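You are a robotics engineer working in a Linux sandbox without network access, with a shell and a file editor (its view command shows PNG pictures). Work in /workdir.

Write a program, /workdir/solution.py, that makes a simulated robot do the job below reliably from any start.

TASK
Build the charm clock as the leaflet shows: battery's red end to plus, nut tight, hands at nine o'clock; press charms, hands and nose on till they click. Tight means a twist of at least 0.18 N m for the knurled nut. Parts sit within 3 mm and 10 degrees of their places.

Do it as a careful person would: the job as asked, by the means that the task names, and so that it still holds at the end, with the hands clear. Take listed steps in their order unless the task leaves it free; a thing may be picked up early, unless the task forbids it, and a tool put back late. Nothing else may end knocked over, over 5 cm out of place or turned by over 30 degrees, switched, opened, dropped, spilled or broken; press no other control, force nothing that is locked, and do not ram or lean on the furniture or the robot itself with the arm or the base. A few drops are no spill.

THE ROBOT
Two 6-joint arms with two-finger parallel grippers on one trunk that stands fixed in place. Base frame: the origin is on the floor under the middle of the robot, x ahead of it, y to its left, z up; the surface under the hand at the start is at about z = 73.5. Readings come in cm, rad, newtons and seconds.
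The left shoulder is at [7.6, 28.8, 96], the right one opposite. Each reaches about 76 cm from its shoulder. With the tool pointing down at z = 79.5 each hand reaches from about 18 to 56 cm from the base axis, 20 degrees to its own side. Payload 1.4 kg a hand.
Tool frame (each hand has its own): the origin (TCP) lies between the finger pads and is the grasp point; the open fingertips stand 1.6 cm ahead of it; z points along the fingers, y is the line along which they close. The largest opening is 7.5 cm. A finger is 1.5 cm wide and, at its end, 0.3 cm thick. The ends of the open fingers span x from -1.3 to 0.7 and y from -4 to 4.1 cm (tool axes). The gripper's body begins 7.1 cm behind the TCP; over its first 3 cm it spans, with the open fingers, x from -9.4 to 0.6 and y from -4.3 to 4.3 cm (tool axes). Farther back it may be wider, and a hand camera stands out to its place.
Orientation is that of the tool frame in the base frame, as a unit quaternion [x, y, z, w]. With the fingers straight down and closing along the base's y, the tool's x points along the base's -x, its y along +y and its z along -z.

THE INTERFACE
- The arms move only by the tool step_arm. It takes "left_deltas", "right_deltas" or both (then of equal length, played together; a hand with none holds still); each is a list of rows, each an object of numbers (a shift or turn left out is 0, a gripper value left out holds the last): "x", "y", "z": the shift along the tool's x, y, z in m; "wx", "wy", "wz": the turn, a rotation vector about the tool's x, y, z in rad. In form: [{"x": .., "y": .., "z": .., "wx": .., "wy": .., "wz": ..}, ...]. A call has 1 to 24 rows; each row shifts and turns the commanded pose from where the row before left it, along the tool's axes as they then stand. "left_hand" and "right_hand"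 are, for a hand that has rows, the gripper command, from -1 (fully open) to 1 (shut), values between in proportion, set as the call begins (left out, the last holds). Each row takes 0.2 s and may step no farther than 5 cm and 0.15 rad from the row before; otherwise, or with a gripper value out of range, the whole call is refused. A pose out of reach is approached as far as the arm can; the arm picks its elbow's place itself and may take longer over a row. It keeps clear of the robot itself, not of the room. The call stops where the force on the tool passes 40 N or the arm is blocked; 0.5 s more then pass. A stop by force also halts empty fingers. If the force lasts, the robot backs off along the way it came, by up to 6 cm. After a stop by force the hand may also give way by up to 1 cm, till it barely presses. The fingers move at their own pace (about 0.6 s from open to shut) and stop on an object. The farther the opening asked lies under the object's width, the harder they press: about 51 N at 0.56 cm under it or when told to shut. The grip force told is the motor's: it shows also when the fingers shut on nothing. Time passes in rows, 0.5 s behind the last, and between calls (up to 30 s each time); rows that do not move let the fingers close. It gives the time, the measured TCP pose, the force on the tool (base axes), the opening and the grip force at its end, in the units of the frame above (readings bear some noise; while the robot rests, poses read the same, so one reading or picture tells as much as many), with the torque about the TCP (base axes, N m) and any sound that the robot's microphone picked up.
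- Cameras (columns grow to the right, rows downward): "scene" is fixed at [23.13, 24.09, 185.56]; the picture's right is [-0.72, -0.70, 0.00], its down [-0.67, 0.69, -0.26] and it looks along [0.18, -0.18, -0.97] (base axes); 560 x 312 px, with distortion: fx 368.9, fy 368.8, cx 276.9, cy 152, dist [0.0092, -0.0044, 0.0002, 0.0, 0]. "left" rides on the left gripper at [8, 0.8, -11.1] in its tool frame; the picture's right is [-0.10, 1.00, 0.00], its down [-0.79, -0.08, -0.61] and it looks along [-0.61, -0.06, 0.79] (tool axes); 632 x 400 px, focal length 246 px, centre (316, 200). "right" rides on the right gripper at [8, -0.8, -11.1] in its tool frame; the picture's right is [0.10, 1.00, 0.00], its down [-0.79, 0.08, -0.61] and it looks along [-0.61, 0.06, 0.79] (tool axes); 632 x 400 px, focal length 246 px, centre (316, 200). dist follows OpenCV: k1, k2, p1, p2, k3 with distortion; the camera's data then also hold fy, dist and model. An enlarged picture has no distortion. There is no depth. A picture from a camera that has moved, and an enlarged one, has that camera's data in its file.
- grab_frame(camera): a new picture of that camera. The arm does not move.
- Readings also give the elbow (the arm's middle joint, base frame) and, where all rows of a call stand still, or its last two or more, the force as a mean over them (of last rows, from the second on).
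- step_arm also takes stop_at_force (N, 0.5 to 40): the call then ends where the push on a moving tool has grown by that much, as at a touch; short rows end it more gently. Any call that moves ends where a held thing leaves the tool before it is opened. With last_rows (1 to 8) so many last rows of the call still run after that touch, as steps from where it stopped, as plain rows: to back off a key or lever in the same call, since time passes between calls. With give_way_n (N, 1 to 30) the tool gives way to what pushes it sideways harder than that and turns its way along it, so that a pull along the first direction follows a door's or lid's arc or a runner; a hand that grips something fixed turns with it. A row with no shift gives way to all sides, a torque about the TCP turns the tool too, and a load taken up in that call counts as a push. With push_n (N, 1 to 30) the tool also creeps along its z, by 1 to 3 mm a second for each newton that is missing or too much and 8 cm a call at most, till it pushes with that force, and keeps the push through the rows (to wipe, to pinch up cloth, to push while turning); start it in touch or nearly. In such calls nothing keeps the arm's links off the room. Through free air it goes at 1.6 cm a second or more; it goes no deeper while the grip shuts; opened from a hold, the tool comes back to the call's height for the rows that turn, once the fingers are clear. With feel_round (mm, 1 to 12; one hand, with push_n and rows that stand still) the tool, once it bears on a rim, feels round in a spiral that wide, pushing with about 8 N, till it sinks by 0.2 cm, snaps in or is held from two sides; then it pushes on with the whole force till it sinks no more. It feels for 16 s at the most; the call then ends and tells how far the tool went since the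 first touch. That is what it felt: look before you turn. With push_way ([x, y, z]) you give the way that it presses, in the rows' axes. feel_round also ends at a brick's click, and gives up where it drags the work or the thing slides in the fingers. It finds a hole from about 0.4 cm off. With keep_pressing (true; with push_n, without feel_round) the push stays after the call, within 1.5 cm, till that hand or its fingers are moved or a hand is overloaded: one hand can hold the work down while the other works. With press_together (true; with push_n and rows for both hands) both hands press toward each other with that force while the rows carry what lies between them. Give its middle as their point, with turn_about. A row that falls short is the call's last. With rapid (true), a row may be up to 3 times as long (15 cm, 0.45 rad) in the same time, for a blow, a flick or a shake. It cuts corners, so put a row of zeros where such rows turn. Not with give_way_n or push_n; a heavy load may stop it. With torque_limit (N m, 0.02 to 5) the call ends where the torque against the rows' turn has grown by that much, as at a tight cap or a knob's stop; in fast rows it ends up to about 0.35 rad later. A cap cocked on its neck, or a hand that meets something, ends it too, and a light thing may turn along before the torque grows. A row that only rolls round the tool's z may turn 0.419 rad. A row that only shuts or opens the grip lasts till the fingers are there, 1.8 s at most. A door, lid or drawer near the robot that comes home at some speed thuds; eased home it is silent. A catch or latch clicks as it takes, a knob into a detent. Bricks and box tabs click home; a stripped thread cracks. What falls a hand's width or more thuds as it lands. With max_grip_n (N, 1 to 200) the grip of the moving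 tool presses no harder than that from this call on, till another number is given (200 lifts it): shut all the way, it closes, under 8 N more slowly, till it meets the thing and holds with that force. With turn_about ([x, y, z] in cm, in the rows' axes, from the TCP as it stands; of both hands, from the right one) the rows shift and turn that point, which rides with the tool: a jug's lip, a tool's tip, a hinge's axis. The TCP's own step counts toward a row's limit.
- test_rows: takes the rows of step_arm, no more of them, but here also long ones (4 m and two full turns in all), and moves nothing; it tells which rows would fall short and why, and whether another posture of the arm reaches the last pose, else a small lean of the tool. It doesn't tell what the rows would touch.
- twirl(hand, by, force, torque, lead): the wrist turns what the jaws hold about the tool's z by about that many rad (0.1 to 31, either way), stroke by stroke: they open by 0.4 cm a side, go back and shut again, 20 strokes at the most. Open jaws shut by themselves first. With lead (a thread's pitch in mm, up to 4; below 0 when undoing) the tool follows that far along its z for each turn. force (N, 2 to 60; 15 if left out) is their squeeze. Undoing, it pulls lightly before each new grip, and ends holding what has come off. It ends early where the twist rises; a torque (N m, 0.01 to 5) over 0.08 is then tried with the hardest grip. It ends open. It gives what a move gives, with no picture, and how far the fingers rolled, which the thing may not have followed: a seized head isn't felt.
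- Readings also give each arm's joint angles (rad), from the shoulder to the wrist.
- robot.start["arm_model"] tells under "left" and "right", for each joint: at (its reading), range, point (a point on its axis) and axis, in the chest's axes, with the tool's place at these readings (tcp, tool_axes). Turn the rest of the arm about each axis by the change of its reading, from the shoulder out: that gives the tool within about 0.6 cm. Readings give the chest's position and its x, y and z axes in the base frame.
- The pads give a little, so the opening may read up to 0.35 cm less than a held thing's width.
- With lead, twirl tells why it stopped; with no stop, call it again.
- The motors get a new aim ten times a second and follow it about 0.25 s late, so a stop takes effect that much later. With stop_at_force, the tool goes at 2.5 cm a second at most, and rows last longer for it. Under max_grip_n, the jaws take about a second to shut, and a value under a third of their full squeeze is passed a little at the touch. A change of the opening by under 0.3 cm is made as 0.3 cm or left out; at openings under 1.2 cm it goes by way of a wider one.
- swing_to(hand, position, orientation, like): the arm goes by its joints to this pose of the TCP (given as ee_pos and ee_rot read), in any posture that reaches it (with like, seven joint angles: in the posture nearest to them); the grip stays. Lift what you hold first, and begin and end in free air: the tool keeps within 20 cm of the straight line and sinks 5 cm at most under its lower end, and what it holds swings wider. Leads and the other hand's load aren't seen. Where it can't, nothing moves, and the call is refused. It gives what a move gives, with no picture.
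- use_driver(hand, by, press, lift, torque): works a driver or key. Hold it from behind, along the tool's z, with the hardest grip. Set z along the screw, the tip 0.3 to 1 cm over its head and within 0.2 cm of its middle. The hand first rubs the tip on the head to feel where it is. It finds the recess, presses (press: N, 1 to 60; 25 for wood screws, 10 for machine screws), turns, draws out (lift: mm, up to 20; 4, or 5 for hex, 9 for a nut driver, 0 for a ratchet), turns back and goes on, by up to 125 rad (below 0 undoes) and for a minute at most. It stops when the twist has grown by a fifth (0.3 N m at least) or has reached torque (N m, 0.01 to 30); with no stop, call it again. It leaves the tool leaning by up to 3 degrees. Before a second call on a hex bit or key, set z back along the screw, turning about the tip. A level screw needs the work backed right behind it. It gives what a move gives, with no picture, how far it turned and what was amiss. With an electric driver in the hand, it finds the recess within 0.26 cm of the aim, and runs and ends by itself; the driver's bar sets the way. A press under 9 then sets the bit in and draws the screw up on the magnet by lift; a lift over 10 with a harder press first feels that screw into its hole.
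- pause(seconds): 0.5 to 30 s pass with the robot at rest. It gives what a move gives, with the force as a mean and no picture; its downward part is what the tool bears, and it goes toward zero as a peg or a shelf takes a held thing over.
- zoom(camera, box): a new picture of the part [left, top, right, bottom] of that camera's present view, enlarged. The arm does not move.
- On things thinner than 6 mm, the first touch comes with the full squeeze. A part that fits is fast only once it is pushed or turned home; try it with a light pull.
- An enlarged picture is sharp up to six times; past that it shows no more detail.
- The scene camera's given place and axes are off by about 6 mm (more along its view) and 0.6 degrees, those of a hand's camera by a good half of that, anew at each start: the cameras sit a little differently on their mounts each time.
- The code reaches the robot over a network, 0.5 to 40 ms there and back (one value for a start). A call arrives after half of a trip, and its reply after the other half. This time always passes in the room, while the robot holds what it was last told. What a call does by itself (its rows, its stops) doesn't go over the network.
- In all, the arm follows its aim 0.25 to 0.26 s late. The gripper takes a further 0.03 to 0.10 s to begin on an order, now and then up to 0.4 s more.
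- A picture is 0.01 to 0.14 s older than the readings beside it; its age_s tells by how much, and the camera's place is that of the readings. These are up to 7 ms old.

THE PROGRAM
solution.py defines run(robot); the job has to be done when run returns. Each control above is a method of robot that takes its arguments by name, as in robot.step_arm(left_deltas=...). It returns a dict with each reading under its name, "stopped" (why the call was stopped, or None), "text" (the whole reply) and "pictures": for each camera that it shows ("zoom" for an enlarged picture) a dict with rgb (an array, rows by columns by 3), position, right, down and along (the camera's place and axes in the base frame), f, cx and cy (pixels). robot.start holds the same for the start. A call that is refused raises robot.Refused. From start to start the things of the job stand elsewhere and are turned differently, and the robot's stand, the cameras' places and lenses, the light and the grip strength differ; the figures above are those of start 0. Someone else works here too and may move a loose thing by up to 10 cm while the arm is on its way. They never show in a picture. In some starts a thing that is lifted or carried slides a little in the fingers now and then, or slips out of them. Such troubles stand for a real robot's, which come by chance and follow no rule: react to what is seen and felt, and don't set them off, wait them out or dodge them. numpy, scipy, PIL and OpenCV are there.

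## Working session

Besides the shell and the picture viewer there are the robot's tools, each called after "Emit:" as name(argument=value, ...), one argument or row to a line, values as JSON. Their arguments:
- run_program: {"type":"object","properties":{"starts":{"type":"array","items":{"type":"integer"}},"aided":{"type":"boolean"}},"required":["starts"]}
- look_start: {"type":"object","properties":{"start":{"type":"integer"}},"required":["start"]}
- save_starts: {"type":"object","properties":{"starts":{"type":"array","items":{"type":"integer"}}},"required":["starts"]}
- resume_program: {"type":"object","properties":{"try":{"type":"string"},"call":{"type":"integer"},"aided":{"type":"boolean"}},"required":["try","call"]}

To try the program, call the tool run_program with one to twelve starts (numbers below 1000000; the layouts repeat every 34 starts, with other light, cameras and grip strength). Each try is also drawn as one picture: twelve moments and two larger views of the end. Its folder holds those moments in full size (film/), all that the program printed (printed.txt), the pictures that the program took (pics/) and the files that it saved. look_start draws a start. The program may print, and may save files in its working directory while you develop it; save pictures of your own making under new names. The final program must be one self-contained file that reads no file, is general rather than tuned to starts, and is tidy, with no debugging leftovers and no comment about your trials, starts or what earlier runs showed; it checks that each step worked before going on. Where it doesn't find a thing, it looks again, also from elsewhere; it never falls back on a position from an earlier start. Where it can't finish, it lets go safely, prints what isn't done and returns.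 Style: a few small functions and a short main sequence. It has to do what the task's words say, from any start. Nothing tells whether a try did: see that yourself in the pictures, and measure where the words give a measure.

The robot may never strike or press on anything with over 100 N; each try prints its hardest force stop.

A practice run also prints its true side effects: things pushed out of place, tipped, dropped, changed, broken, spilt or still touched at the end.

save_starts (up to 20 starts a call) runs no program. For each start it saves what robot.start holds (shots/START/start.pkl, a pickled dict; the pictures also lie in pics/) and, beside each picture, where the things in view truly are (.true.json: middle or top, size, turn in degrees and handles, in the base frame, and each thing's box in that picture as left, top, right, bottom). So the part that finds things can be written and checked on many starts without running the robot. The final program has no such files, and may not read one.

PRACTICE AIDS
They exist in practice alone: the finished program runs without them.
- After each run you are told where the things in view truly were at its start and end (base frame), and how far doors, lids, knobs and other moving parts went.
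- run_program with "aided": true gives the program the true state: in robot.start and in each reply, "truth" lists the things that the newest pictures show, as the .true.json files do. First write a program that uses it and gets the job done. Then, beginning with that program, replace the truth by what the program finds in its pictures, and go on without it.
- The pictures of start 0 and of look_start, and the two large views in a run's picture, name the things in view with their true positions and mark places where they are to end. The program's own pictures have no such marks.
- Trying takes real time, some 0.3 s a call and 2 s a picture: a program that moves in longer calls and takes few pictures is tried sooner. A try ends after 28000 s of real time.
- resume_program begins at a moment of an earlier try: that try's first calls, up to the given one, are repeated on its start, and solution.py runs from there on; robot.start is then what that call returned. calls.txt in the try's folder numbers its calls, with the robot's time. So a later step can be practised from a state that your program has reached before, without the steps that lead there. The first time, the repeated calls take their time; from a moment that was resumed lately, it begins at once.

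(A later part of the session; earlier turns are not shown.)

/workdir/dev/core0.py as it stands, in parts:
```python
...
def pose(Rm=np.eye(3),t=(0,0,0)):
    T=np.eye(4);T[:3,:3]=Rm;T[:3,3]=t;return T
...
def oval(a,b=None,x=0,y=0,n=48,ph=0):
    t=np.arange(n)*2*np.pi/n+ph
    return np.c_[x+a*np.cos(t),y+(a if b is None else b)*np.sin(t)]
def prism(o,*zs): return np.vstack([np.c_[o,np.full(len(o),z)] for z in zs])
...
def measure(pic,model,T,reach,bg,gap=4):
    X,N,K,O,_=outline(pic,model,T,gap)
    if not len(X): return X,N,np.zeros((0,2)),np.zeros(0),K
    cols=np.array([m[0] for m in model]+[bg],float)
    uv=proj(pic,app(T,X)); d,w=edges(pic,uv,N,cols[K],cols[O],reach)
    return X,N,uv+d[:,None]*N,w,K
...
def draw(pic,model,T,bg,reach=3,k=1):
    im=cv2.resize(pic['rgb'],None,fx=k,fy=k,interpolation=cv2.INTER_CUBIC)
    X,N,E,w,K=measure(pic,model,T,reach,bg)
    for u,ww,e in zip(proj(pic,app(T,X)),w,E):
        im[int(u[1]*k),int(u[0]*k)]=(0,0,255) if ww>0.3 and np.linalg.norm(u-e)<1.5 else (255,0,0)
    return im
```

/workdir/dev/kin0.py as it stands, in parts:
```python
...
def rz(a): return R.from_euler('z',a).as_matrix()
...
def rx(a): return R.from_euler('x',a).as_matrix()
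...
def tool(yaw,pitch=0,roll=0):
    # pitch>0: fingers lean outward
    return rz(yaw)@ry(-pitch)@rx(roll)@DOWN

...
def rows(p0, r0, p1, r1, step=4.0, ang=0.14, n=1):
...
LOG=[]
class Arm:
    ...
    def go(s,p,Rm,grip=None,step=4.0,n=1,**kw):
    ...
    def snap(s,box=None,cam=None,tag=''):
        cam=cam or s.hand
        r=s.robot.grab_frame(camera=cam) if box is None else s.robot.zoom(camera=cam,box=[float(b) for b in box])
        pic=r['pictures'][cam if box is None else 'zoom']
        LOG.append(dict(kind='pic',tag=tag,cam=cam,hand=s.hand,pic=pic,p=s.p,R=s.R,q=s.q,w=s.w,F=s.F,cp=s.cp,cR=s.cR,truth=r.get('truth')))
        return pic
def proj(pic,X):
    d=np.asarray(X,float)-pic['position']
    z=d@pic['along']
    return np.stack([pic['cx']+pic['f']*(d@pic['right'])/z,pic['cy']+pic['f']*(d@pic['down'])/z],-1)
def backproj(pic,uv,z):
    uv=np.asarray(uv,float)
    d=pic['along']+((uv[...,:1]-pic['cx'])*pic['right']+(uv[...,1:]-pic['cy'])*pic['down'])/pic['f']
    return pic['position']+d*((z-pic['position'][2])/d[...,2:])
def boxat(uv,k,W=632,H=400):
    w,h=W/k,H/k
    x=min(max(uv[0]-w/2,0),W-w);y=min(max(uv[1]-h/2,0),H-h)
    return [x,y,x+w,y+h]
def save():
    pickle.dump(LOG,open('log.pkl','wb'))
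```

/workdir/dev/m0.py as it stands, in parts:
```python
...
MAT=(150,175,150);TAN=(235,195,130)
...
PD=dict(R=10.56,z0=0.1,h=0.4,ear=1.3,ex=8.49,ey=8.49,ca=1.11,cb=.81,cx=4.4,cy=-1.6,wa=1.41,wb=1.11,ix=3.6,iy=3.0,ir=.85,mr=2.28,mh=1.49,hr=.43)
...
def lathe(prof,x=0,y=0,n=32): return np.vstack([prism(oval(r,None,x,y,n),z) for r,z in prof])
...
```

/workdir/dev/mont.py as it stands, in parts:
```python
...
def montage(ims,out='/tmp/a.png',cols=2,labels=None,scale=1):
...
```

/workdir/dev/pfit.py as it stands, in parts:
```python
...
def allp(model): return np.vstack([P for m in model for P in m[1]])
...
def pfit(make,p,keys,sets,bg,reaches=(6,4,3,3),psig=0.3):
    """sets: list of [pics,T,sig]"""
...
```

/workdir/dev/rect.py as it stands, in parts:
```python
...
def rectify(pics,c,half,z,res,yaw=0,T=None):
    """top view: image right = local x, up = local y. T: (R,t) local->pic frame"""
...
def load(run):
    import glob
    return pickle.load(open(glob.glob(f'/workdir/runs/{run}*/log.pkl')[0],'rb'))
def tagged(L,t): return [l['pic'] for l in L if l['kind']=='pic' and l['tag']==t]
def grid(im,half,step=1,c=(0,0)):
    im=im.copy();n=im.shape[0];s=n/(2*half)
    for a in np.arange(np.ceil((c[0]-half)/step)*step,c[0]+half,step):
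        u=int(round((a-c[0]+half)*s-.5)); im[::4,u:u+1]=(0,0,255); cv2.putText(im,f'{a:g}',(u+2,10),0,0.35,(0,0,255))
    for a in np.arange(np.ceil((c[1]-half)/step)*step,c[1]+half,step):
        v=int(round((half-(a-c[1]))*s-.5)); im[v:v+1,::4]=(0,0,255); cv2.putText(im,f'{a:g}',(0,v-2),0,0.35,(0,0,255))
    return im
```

View /tmp/a.png

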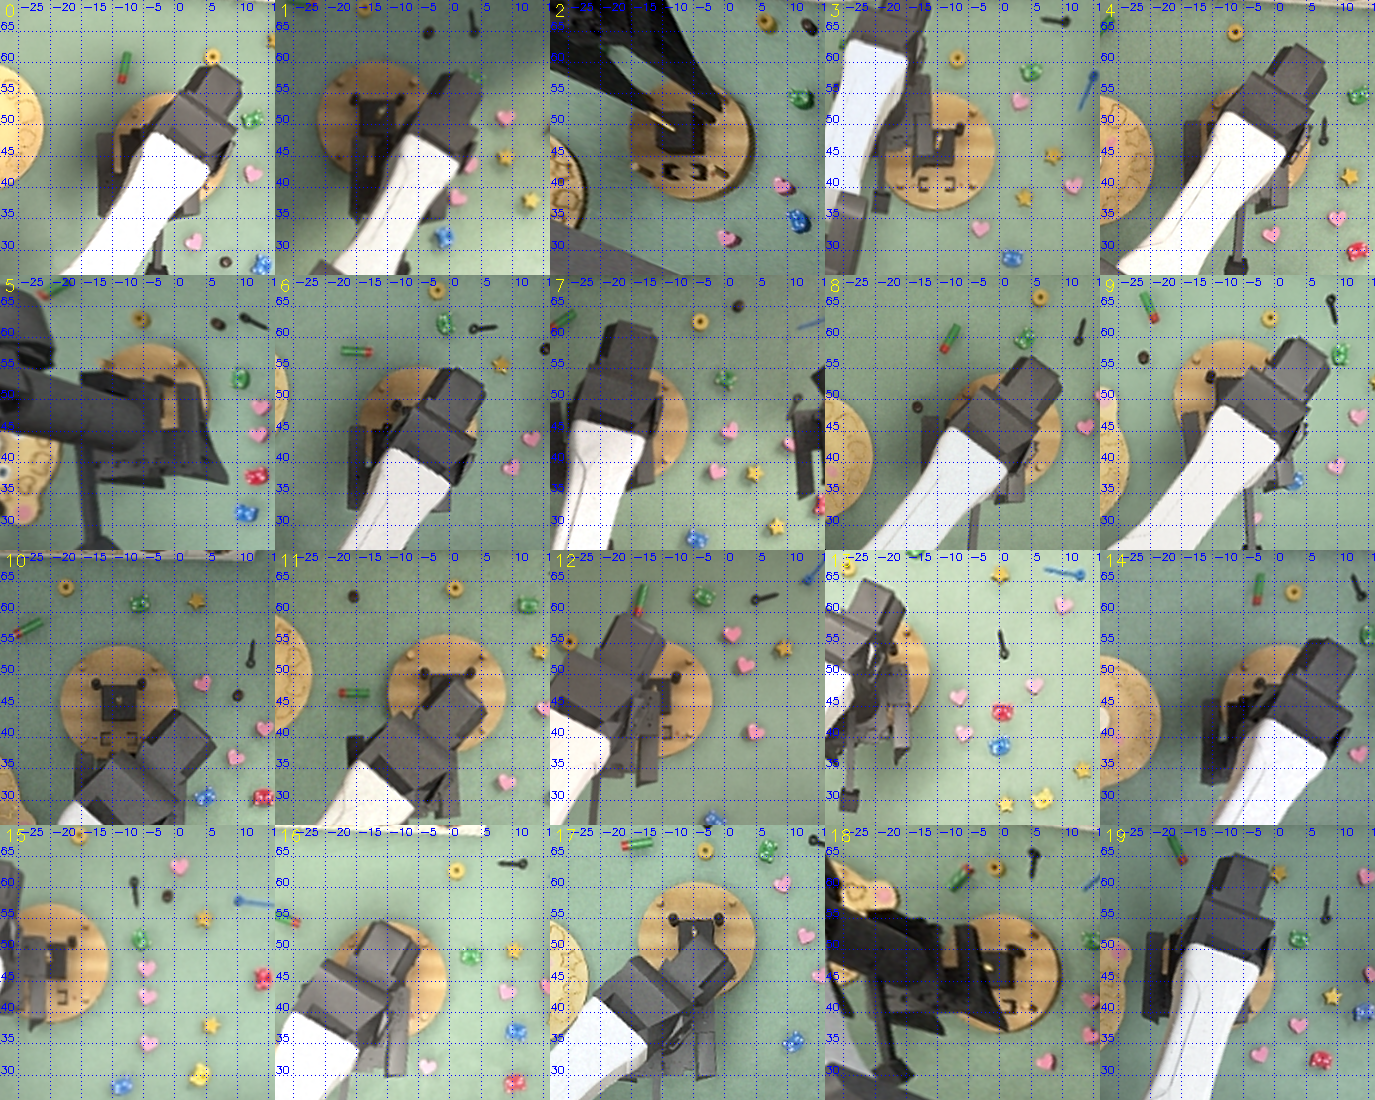

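```bash
cd /workdir/dev; cat >> m0.py <<'EOF'
PD.update(h=0.6,z0=0,mh=1.69)
def bevel(o,z0,z1,b):
    d=np.roll(o,-1,0)-np.roll(o,1,0); n=np.c_[d[:,1],-d[:,0]]/np.linalg.norm(d,axis=1)[:,None]
    return np.stack([np.c_[o-n*i*b,np.full(len(o),z)] for i,z in ((.3,z0+.3*b),(0,z0+b),(0,z1-b),(.3,z1-.3*b),(1,z1))],1)
def fan(rings):
    # convex pieces round the axis
    o=rings[:,1,:2]; a=o-np.roll(o,1,0); b=np.roll(o,-1,0)-o
    cut=list(np.nonzero(a[:,0]*b[:,1]-a[:,1]*b[:,0]<-1e-9)[0]); n=len(o)
    return cut
def wedge(rings,cut):
    n=len(rings);axis=rings[0]*[0,0,1]
    return [np.vstack([rings[np.arange(i,j+1+(n if j<=i else 0))%n].reshape(-1,3),axis]) for i,j in zip(cut,np.roll(cut,-1))]
def mirror(h): # right half from bottom to top
    h=np.array(h); return np.vstack([h,h[-2:0:-1]*[-1,1]])
def arc(x,y,a,b,t0,t1,n): t=np.radians(np.linspace(t0,t1,n)); return np.c_[x+a*np.cos(t),y+b*np.sin(t)]
def rounded(o,p,c=(0,0)): return bevel(o,p['z0'],p['h'],p['b']).reshape(-1,3)
def supell(a,b,e,y):
    t=np.arange(48)*np.pi/24; return np.c_[a*np.sign(np.cos(t))*abs(np.cos(t))**e,y+b*np.sign(np.sin(t))*abs(np.sin(t))**e]
def bear(p,col=(215,35,60)):
    m=[(col,[rounded(supell(p['a'],p['bb'],p['e'],p['y']),p)]+[rounded(oval(p['er'],p['er2'],s*p['ex'],p['ey'],24),p) for s in(-1,1)],1)]
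    for s in(-1,1):
        m+=[((235,185,195),[prism(oval(p['ir'],None,s*p['ix'],p['iy'],24),p['h']),prism(oval(p['ca'],p['cb'],s*p['cx'],p['cy'],24),p['h'])],1),((240,235,225),[prism(oval(p['wa'],p['wb'],s*p['wx'],p['wy'],24),p['h'])],1),((60,130,200),[prism(oval(.17,.25,s*p['wx'],p['wy'],24),p['h'])],0)]
    return m
PBE=dict(z0=0,h=1.1,b=.15,a=1.58,bb=1.15,e=.75,y=-.1,er=.45,er2=.5,ex=1.15,ey=.87,ir=.21,ix=1.2,iy=1.02,ca=.26,cb=.22,cx=1.05,cy=-.47,wa=.38,wb=.27,wx=.68,wy=.17)
def heart(p):
    out=[]
    for s in(1,-1):
        o=np.vstack([[[0,p['t']],[.1,p['t']+p['t1']],[p['mx'],-.6],[p['nx'],-.2]],arc(p['x'],p['y'],p['a'],p['bb'],-15,155,14),[[-.4,-.1],[-.3,p['t']+.4]]])
        out.append(rounded(o,p)*[s,1,1])
    return [((225,135,165),out,1)]
PH=dict(z0=0,h=1.1,b=.15,t=-1.32,t1=.03,mx=.87,nx=1.22,x=.72,y=.42,a=.67,bb=.65)
def star(p):
    half=np.array([[p['w0'],p['r0']],[p['w1'],p['r1']],[p['w2'],p['R']-.08],[.03,p['R']]])
    o=np.vstack([[[.5,0]],half,half[::-1]*[-1,1],[[-.5,0]]])
    P=rounded(o,p)
    return [((215,165,65),[P@rz(k*2*np.pi/5).T for k in range(5)],1)]
PS=dict(z0=0,h=1.1,b=.1,R=1.52,w0=.5,r0=.68,w1=.3,r1=1.0,w2=.075)
def nut(p): return [((215,165,65),[lathe([(p['R']-p['b'],0),(p['R'],p['b']),(p['R'],p['h']-p['b']),(p['R']-p['b'],p['h'])],n=48)],1),((70,55,25),[lathe([(p['r'],p['h'])])],1)]
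PN=dict(R=1.27,h=.9,b=.04,r=.42)
def nose(p): return [((70,45,40),[lathe([(p['R']-.3*p['b0'],.3*p['b0']),(p['R'],p['b0'])]+[(p['R']-p['b']*(1-np.cos(t)),p['h']-p['b']*(1-np.sin(t))) for t in np.linspace(0,np.pi/2,5)],n=48)],1)]
PO=dict(R=.92,h=1.2,b=.4,b0=.2)
def hand(p,col):
    o=np.array([[0.3,-p['w0']],[p['l1'],-p['w1']],[p['l'],0],[p['l1'],p['w1']],[0.3,p['w0']]])
    return [(col,[prism(o,p['b0'],p['b1']),lathe([(p['R'],0),(p['R'],p['h'])],n=48)],1)]
PHH=dict(R=.75,h=.8,w0=.4,w1=.38,l1=3.45,l=4.15,b0=.05,b1=.25)
PMH=dict(R=.65,h=.8,w0=.28,w1=.28,l1=5.7,l=6.4,b0=.05,b1=.25)
def battery(p):
    f=lambda pr: lathe(pr,n=48)[:,[2,0,1]]+[0,0,.7]
    return [((60,145,65),[f([(p['r']-p['b'],-p['l']),(p['r'],-p['l']+p['b']),(p['r'],p['x'])])],1),((205,40,40),[f([(p['r2'],p['x']),(p['r2'],p['l']-p['b']),(p['r2']-p['b'],p['l'])])],1)]
PBA=dict(r=.7,r2=.71,l=2.45,x=1.35,b=.06)
EOF
cat > t.py <<'EOF'
from m0 import *
L=load('006');L5=load('005');S=tagged(L,'s_part')+tagged(L,'s_base')
def find(pics,model,c,yaw,sig,rad):
    best=None
    for dx in np.arange(-rad,rad+.1,.5):
      for dy in np.arange(-rad,rad+.1,.5):
        T=pose(rz(np.radians(yaw)),[c[0]+dx,c[1]+dy,73.5])
        M=[measure(p,model,T,p['f']*.25/np.linalg.norm(p['position']-T[:3,3])//1,MAT,8) for p in pics]
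        w=np.concatenate([m[3] for m in M])
        sc=w.sum()/(len(w)+20)
        if best is None or sc>best[0]: best=(sc,T)
    return fit(pics,model,best[1],sig,MAT,(16,10,6,4))
ims=[];RES={}
def part(name,make,p,fixed,scene,hands):
    sets=[]
    for c,y in scene:
        pics=sorted(S,key=lambda q:np.linalg.norm((proj(q,[c[0]+.2,c[1]+.9,74])-[280,156])/[280,156],np.inf))[:1]
        sig=[1,1,.3,.005,.005,.2]; T,a,b=find(pics,make(p),np.add(c,[.2,.9]),y,sig,1); sets.append([pics,T,sig])
    for t,c,y in hands:
        pics=tagged(L5,t); sig=[1,1,1,.06,.06,.2]; T,a,b=find(pics,make(p),c,y,sig,2.5); sets.append([pics,T,sig])
    print(name,end=' ')
    p,sets=pfit(make,p,[k for k in p if k not in fixed],sets,MAT,(8,6,4,3),psig=.15)
    for pics,T,_ in sets[len(scene):]:
        im=draw(pics[0],make(p),T,MAT);u=proj(pics[0],app(T,allp(make(p)).mean(0)));x=int(np.clip(u[0]-150,0,332));y=int(np.clip(u[1]-120,0,160))
        ims.append(im[y:y+240,x:x+300])
    RES[name]=p
part('bear',bear,PBE,['z0','wy'],[([37,-28.5],-106)],[('red',[37.8,-28.2],-106)])
part('heart',heart,PH,['z0','y'],[([41,-21],-95),([47.1,-29.4],-62),([42,-13.2],-116),([31,-3.9],-55)],[('heart',[41.8,-20.1],-95)])
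part('star',star,PS,['z0','r0','r1'],[([31.2,-29.7],100),([31.7,-35.4],-55),([63.7,-17.3],-113)],[('star',[32,-29.6],100),('star_side',[53.3,-36.4],-90)])
part('nut',nut,PN,[],[([61,-7],0)],[('nut_full',[62.5,-5.5],0)])
part('nose',nose,PO,[],[([27.9,-9.1],0)],[('nose',[28.5,-8.2],0)])
part('hour',lambda p:hand(p,(70,68,68)),PHH,[],[([48.3,-20.9],-173+360)],[]) if 0 else None
part('battery',battery,PBA,[],[([59.3,7.2],167)],[('battery',[59.5,5.5],167)])
montage(ims,cols=4)
pickle.dump(RES,open('parts.pkl','wb'))
montage([grid(rectify(S,c,4.5,73.9,0.02,0),4.5,1,c) for c in ([47.3,-20.1],[61.1,-31.1])],'/tmp/b.png')
EOF
time python3 t.py
```

```text
bear rms 0.205 inl 0.87 h=1.069? b=0.134? a=1.598? bb=1.073? e=0.737? y=-0.024? er=0.460 er2=0.527? ex=1.157 ey=0.891? ir=0.212 ix=1.201 iy=1.020 ca=0.276 cb=0.232 cx=1.062 cy=-0.471 wa=0.388 wb=0.269 wx=0.686
heart rms 0.251 inl 0.86 h=1.071? b=0.217? t=-1.294? t1=0.013? mx=0.827? nx=1.203? x=0.752 a=0.642 bb=0.666?
star rms 0.314 inl 0.6 h=1.106? b=0.104? R=1.510? w0=0.472? w1=0.302? w2=0.085
nut rms 0.14 inl 0.76 R=1.253? h=0.913? b=0.010? r=0.428?
nose rms 0.243 inl 0.9 R=0.904? h=1.085? b=0.479? b0=0.322?
battery rms 0.215 inl 0.7 r=0.689 r2=0.687 l=2.454? x=1.326? b=0.032?
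real	0m4.491s
user	0m4.453s
sys	0m0.217s
```

View /tmp/a.png

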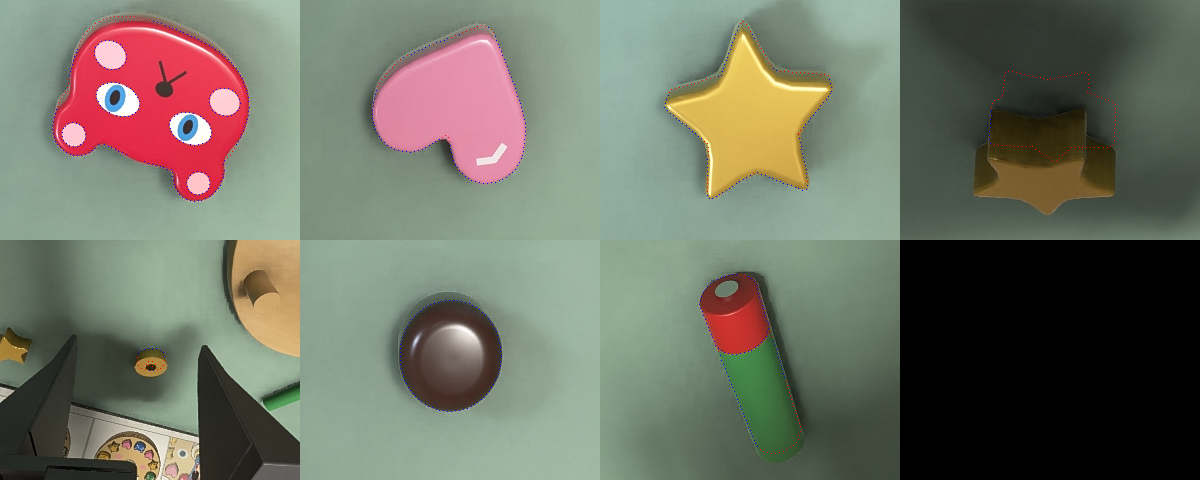

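View /tmp/b.png

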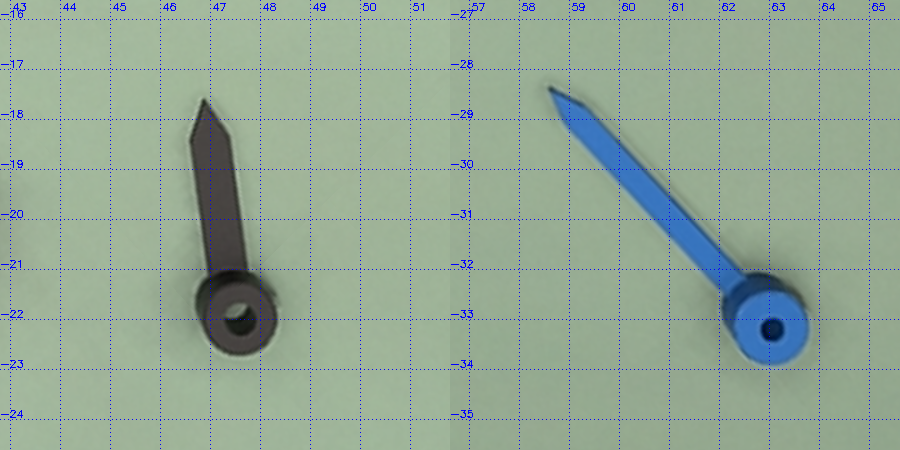

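```bash
cd /workdir/dev; cat > t.py <<'EOF'
from m0 import *
L=load('006')
F=[l for l in L if l['kind']=='pic' and l['tag']=='fingers']
print([l['w'] for l in F])
ims=[]
for l in F:
    W=pose(l['R'],l['p']);im=l['pic']['rgb'].copy()
    for s in(-1,1):
        for z in (1.6,0,-1.6):
            for x in(-1.3,-.65,0,.7):
                u=proj(l['pic'],app(W,[x,s*l['w']/2,z])).astype(int); cv2.circle(im,tuple(map(int,u)),2,(255,0,0) if x==0 else (0,0,255),-1)
    ims.append(im)
ims=[ims[0],ims[2]]
for k in (2,5):
    s=pickle.load(open(f'../shots/{k}/start.pkl','rb'));pic=s['pictures']['scene'];im=pic['rgb'].copy()
    for z,c in((73.5,(255,0,0)),(85,(0,255,0))):
      for x in (10,15,20):
        for y in range(-50,51,5): cv2.circle(im,tuple(map(int,proj(pic,[x,y,z]))),1,c,-1)
    ims.append(im)
montage(ims)
import json
pic=tagged(L,'scene')[0]
for z in (73.5,80,85,89): print(z,backproj(pic,[[455,98],[518,147],[300,290]],z).round(1).tolist())
EOF
python3 t.py
```

```text
[7.5, 3.79, 1.9, 0.0]
73.5 [[14.9, -50.8, 73.5], [-9.5, -51.4, 73.5], [10.6, 27.5, 73.5]]
80 [[15.3, -46.5, 80.0], [-7.6, -47.0, 80.0], [11.3, 27.3, 80.0]]
85 [[15.7, -43.1, 85.0], [-6.2, -43.6, 85.0], [11.9, 27.2, 85.0]]
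89 [[16.0, -40.5, 89.0], [-5.0, -40.9, 89.0], [12.3, 27.0, 89.0]]
```

View /tmp/a.png

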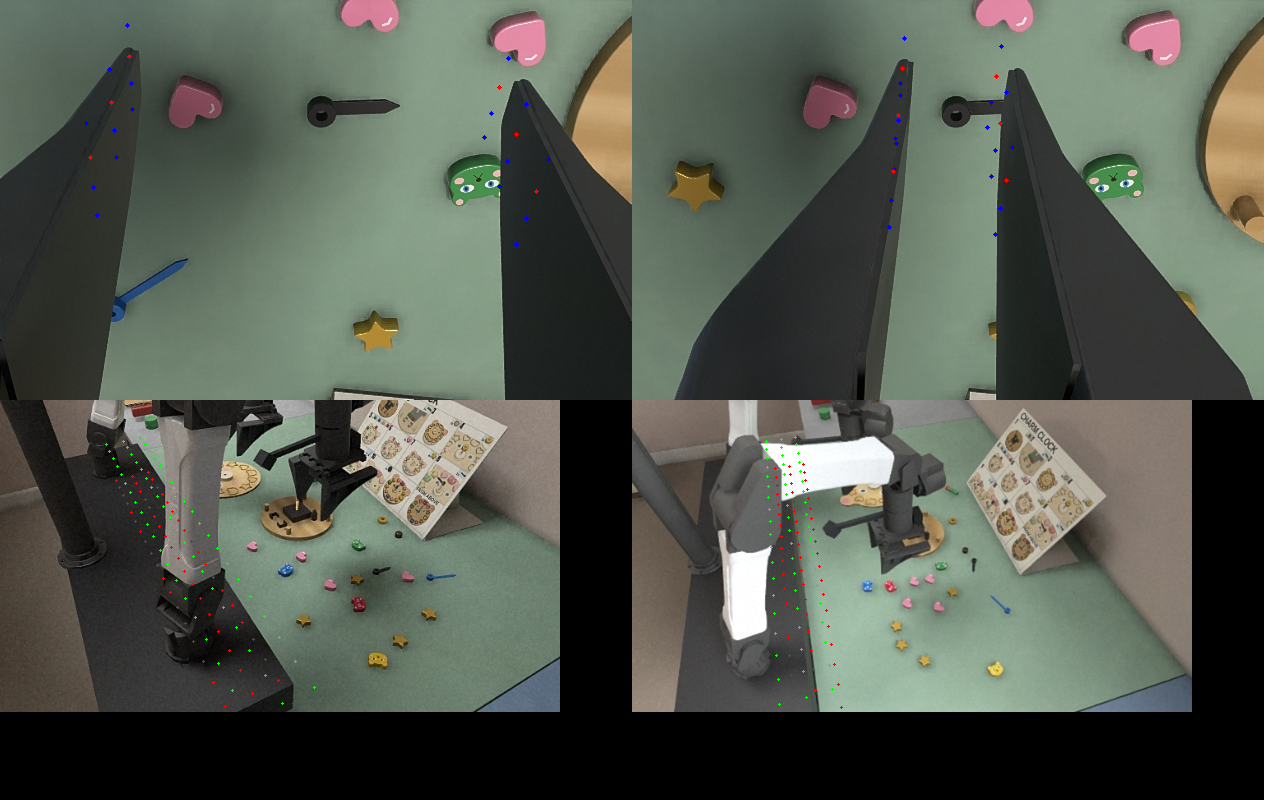

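```bash
cd /workdir/dev; cat > e3.py <<'EOF'
def run(robot):
    L=Arm(robot,'left');Rr=Arm(robot,'right')
    Rr.go([30,-25,95],tool(0.5))
    L.go([36,10,92],tool(0),grip=1);L.go([36,10,92],tool(0))
    M=tool(np.pi/2,np.radians(60))
    for y in (-6,):
        Rr.go([36,-15,92],M);r=Rr.go([36,y,92],M);print(r['text'])
    pic=Rr.snap(tag='side');Rr.snap(boxat(proj(pic,L.p+[0,0,1]),4),tag='side')
    LOG.append(dict(kind='L',p=L.p,R=L.R))
    L.go([36,10,92],tool(-np.pi/2),grip=0.5)
    pic=Rr.snap(tag='front');Rr.snap(boxat(proj(pic,L.p+[0,0,1]),4),tag='front')
    LOG.append(dict(kind='L',p=L.p,R=L.R))
    L.go([36,20,92],tool(0),grip=-1)
    pic=Rr.snap(tag='far');Rr.snap(boxat(proj(pic,L.p+[0,0,8]),2),tag='far')
    LOG.append(dict(kind='L',p=L.p,R=L.R))
    Rr.go([36,-25,92],tool(0))
    for x in (28,26,25,24,22):
        r=robot.test_rows(right_deltas=rows(Rr.p,Rr.R,[x,-20,76],tool(0)))
        print(x,{k:v for k,v in r.items() if k!='pictures'})
    save()
EOF
cat kin0.py e3.py > ../solution.py
```

```text
(no output)
```

Emit:
run_program(
  starts=[0],
)

```text
start 0: the program ran to its end; ended at 17 s after 19 calls; force stops 0; side effects: none; picture: runs/007_start0/film.png
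truly, at the start (base frame, cm): bear face dial middle [50.0, 30.9, 74.3], turned 17.0 degrees; clock battery middle [59.3, 7.2, 74.2], turned 167.0 degrees; knurled nut middle [61.0, -7.0, 73.9], turned -95.0 degrees; red bear charm middle [37.0, -28.5, 74.0], turned -106.0 degrees; pink heart charm middle [31.0, -3.9, 74.0], turned -55.0 degrees; gold star charm middle [63.7, -17.3, 74.0], turned -113.0 degrees; yellow bear charm middle [44.7, -45.6, 74.0], turned 15.0 degrees; gold star charm middle [31.7, -35.4, 74.0], turned -55.0 degrees; pink heart charm middle [47.1, -29.4, 74.0], turned -62.0 degrees; blue bear charm middle [27.3, -14.8, 74.0], turned -23.0 degrees; pink heart charm middle [41.0, -21.0, 74.0], turned -95.0 degrees; gold star charm middle [31.2, -29.7, 74.0], turned 100.0 degrees; green bear charm middle [50.9, -13.5, 74.0], turned -71.0 degrees; gold star charm middle [53.3, -36.4, 74.0], turned -90.0 degrees; pink heart charm middle [42.0, -13.2, 74.0], turned -116.0 degrees; hour hand middle [47.1, -21.0, 73.9], turned -83.0 degrees
truly, at the end (base frame, cm): bear face dial middle [50.0, 30.9, 74.3], turned 17.0 degrees; clock battery middle [59.3, 7.2, 74.2], turned 167.0 degrees; knurled nut middle [61.0, -7.0, 73.9], turned -95.0 degrees; red bear charm middle [37.0, -28.5, 74.0], turned -106.0 degrees; pink heart charm middle [31.0, -3.9, 74.0], turned -55.0 degrees; gold star charm middle [63.7, -17.3, 74.0], turned -113.0 degrees; yellow bear charm middle [44.7, -45.6, 74.0], turned 15.0 degrees; gold star charm middle [31.7, -35.4, 74.0], turned -55.0 degrees; pink heart charm middle [47.1, -29.4, 74.0], turned -62.0 degrees; blue bear charm middle [27.3, -14.8, 74.0], turned -23.0 degrees; pink heart charm middle [41.0, -21.0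, 74.0], turned -95.0 degrees; gold star charm middle [31.2, -29.7, 74.0], turned 100.0 degrees; green bear charm middle [50.9, -13.5, 74.0], turned -71.0 degrees; gold star charm middle [53.3, -36.4, 74.0], turned -90.0 degrees; pink heart charm middle [42.0, -13.2, 74.0], turned -116.0 degrees; hour hand middle [47.1, -21.0, 73.9], turned -83.0 degrees
time: 6.9
left_ee_pos: [35.96, 10.06, 91.77]
left_ee_rot: [0.001, 1.0, 0.003, -0.003]
left_contact_force: [-0.1, 0.5, -0.2]
left_wrist_torque: [0.0, -0.01, 0.03]
left_width: 0.0
left_grip_force: 38.8
left_joint angles: [0.527, 0.51, 0.0, 1.431, 1.208, 1.573, 0.524]
left_elbow: [18.9, 22.49, 119.02]
right_ee_pos: [36.26, -6.07, 92.43]
right_ee_rot: [0.612, -0.605, -0.358, -0.362]
right_contact_force: [1.1, -0.8, 0.8]
right_wrist_torque: [0.02, 0.0, 0.03]
right_width: 7.5
right_grip_force: 0.1
right_joint angles: [0.363, 0.148, 0.0, 2.14, 0.283, 0.611, -0.916]
right_elbow: [11.49, -27.89, 122.1]
right joints allow a turn about the tool's z of: [3.142, -1.047]
chest position: [-0.01, 0.0, 96.01]
chest axes: [[1.0, 0.0, 0.0], [0.0, 1.0, 0.0], [0.0, 0.0, 1.0]]
28 {'stopped': None, 'text': 'every row is in reach', 'every row is in reach': ''}
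26 {'stopped': None, 'text': 'every row is in reach', 'every row is in reach': ''}
25 {'stopped': None, 'text': 'every row is in reach', 'every row is in reach': ''}
24 {'stopped': None, 'text': 'every row is in reach', 'every row is in reach': ''}
22 {'stopped': None, 'text': 'every row is in reach', 'every row is in reach': ''}
```

```bash
cd /workdir/dev; cat > t.py <<'EOF'
from m0 import *
L=load('007')
Ls=[l for l in L if l['kind']=='L'];ims=[]
for t,l,A,half,c in (('side',Ls[0],rx(np.pi/2),3.5,(-1,0)),('front',Ls[1],rz(np.pi/2)@rx(np.pi/2),3.5,(0,0)),('far',Ls[2],rx(np.pi/2),14,(0,-8))):
    ims.append(grid(rectify(tagged(L,t),c,half,0,half/260,T=(l['R']@A,l['p'])),half,1 if half<5 else 2,c))
montage(ims,cols=3)
EOF
python3 t.py
```

```text
(no output)
```

View /tmp/a.png

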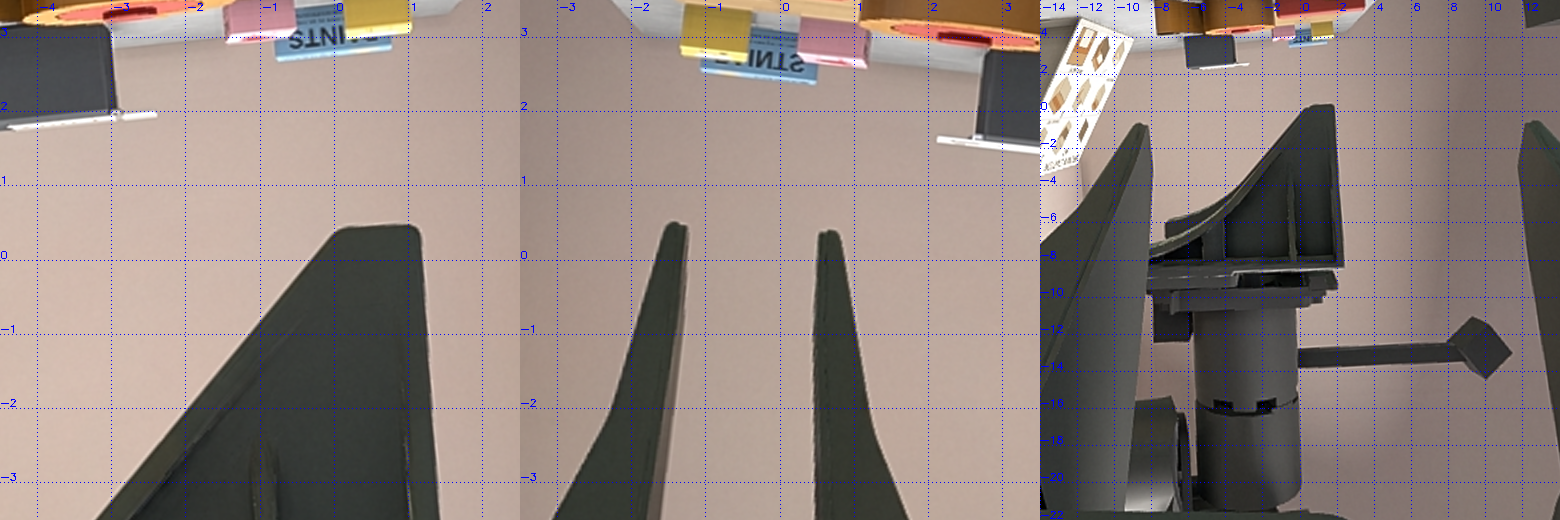

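```bash
cd /workdir/dev; cat > t.py <<'EOF'
from m0 import *
L=load('006')
def tri(obs):
    A=np.zeros((3,3));b=np.zeros(3)
    for p,uv in obs:
        d=backproj(p,np.array(uv,float),0)-p['position'];d/=np.linalg.norm(d);M=np.eye(3)-np.outer(d,d);A+=M;b+=M@p['position']
    return np.linalg.solve(A,b).round(1)
S={k:pickle.load(open(f'../shots/{k}/start.pkl','rb'))['pictures']['scene'] for k in range(20)}
print(tri([(tagged(L,'scene')[0],(455,98)),(S[2],(291,283))]))
print(tri([(tagged(L,'scene')[0],(455,98)),(S[2],(292,306))]))
ims=[]
for k in (2,5,18,4):
    pic=S[k];im=cv2.resize(pic['rgb'],None,fx=1.3,fy=1.3);im=(255*(im/255.)**.6).astype(np.uint8)
    for z,c in((73.5,(255,0,0)),(80,(0,255,0)),(89,(0,0,255))):
        for x,y in [(16,y) for y in range(-40,41,5)]: cv2.circle(im,tuple(map(int,1.3*proj(pic,[x,y,z]))),1,c,-1)
    for x in (65,70,75,80):
        for y in range(-30,31,5): cv2.circle(im,tuple(map(int,1.3*proj(pic,[x,y,73.5]))),1,(255,0,255),-1)
    ims.append(im)
montage(ims)
EOF
python3 t.py
```

```text
[ 16.5 -43.   85.7]
[ 16.1 -44.7  82.9]
```

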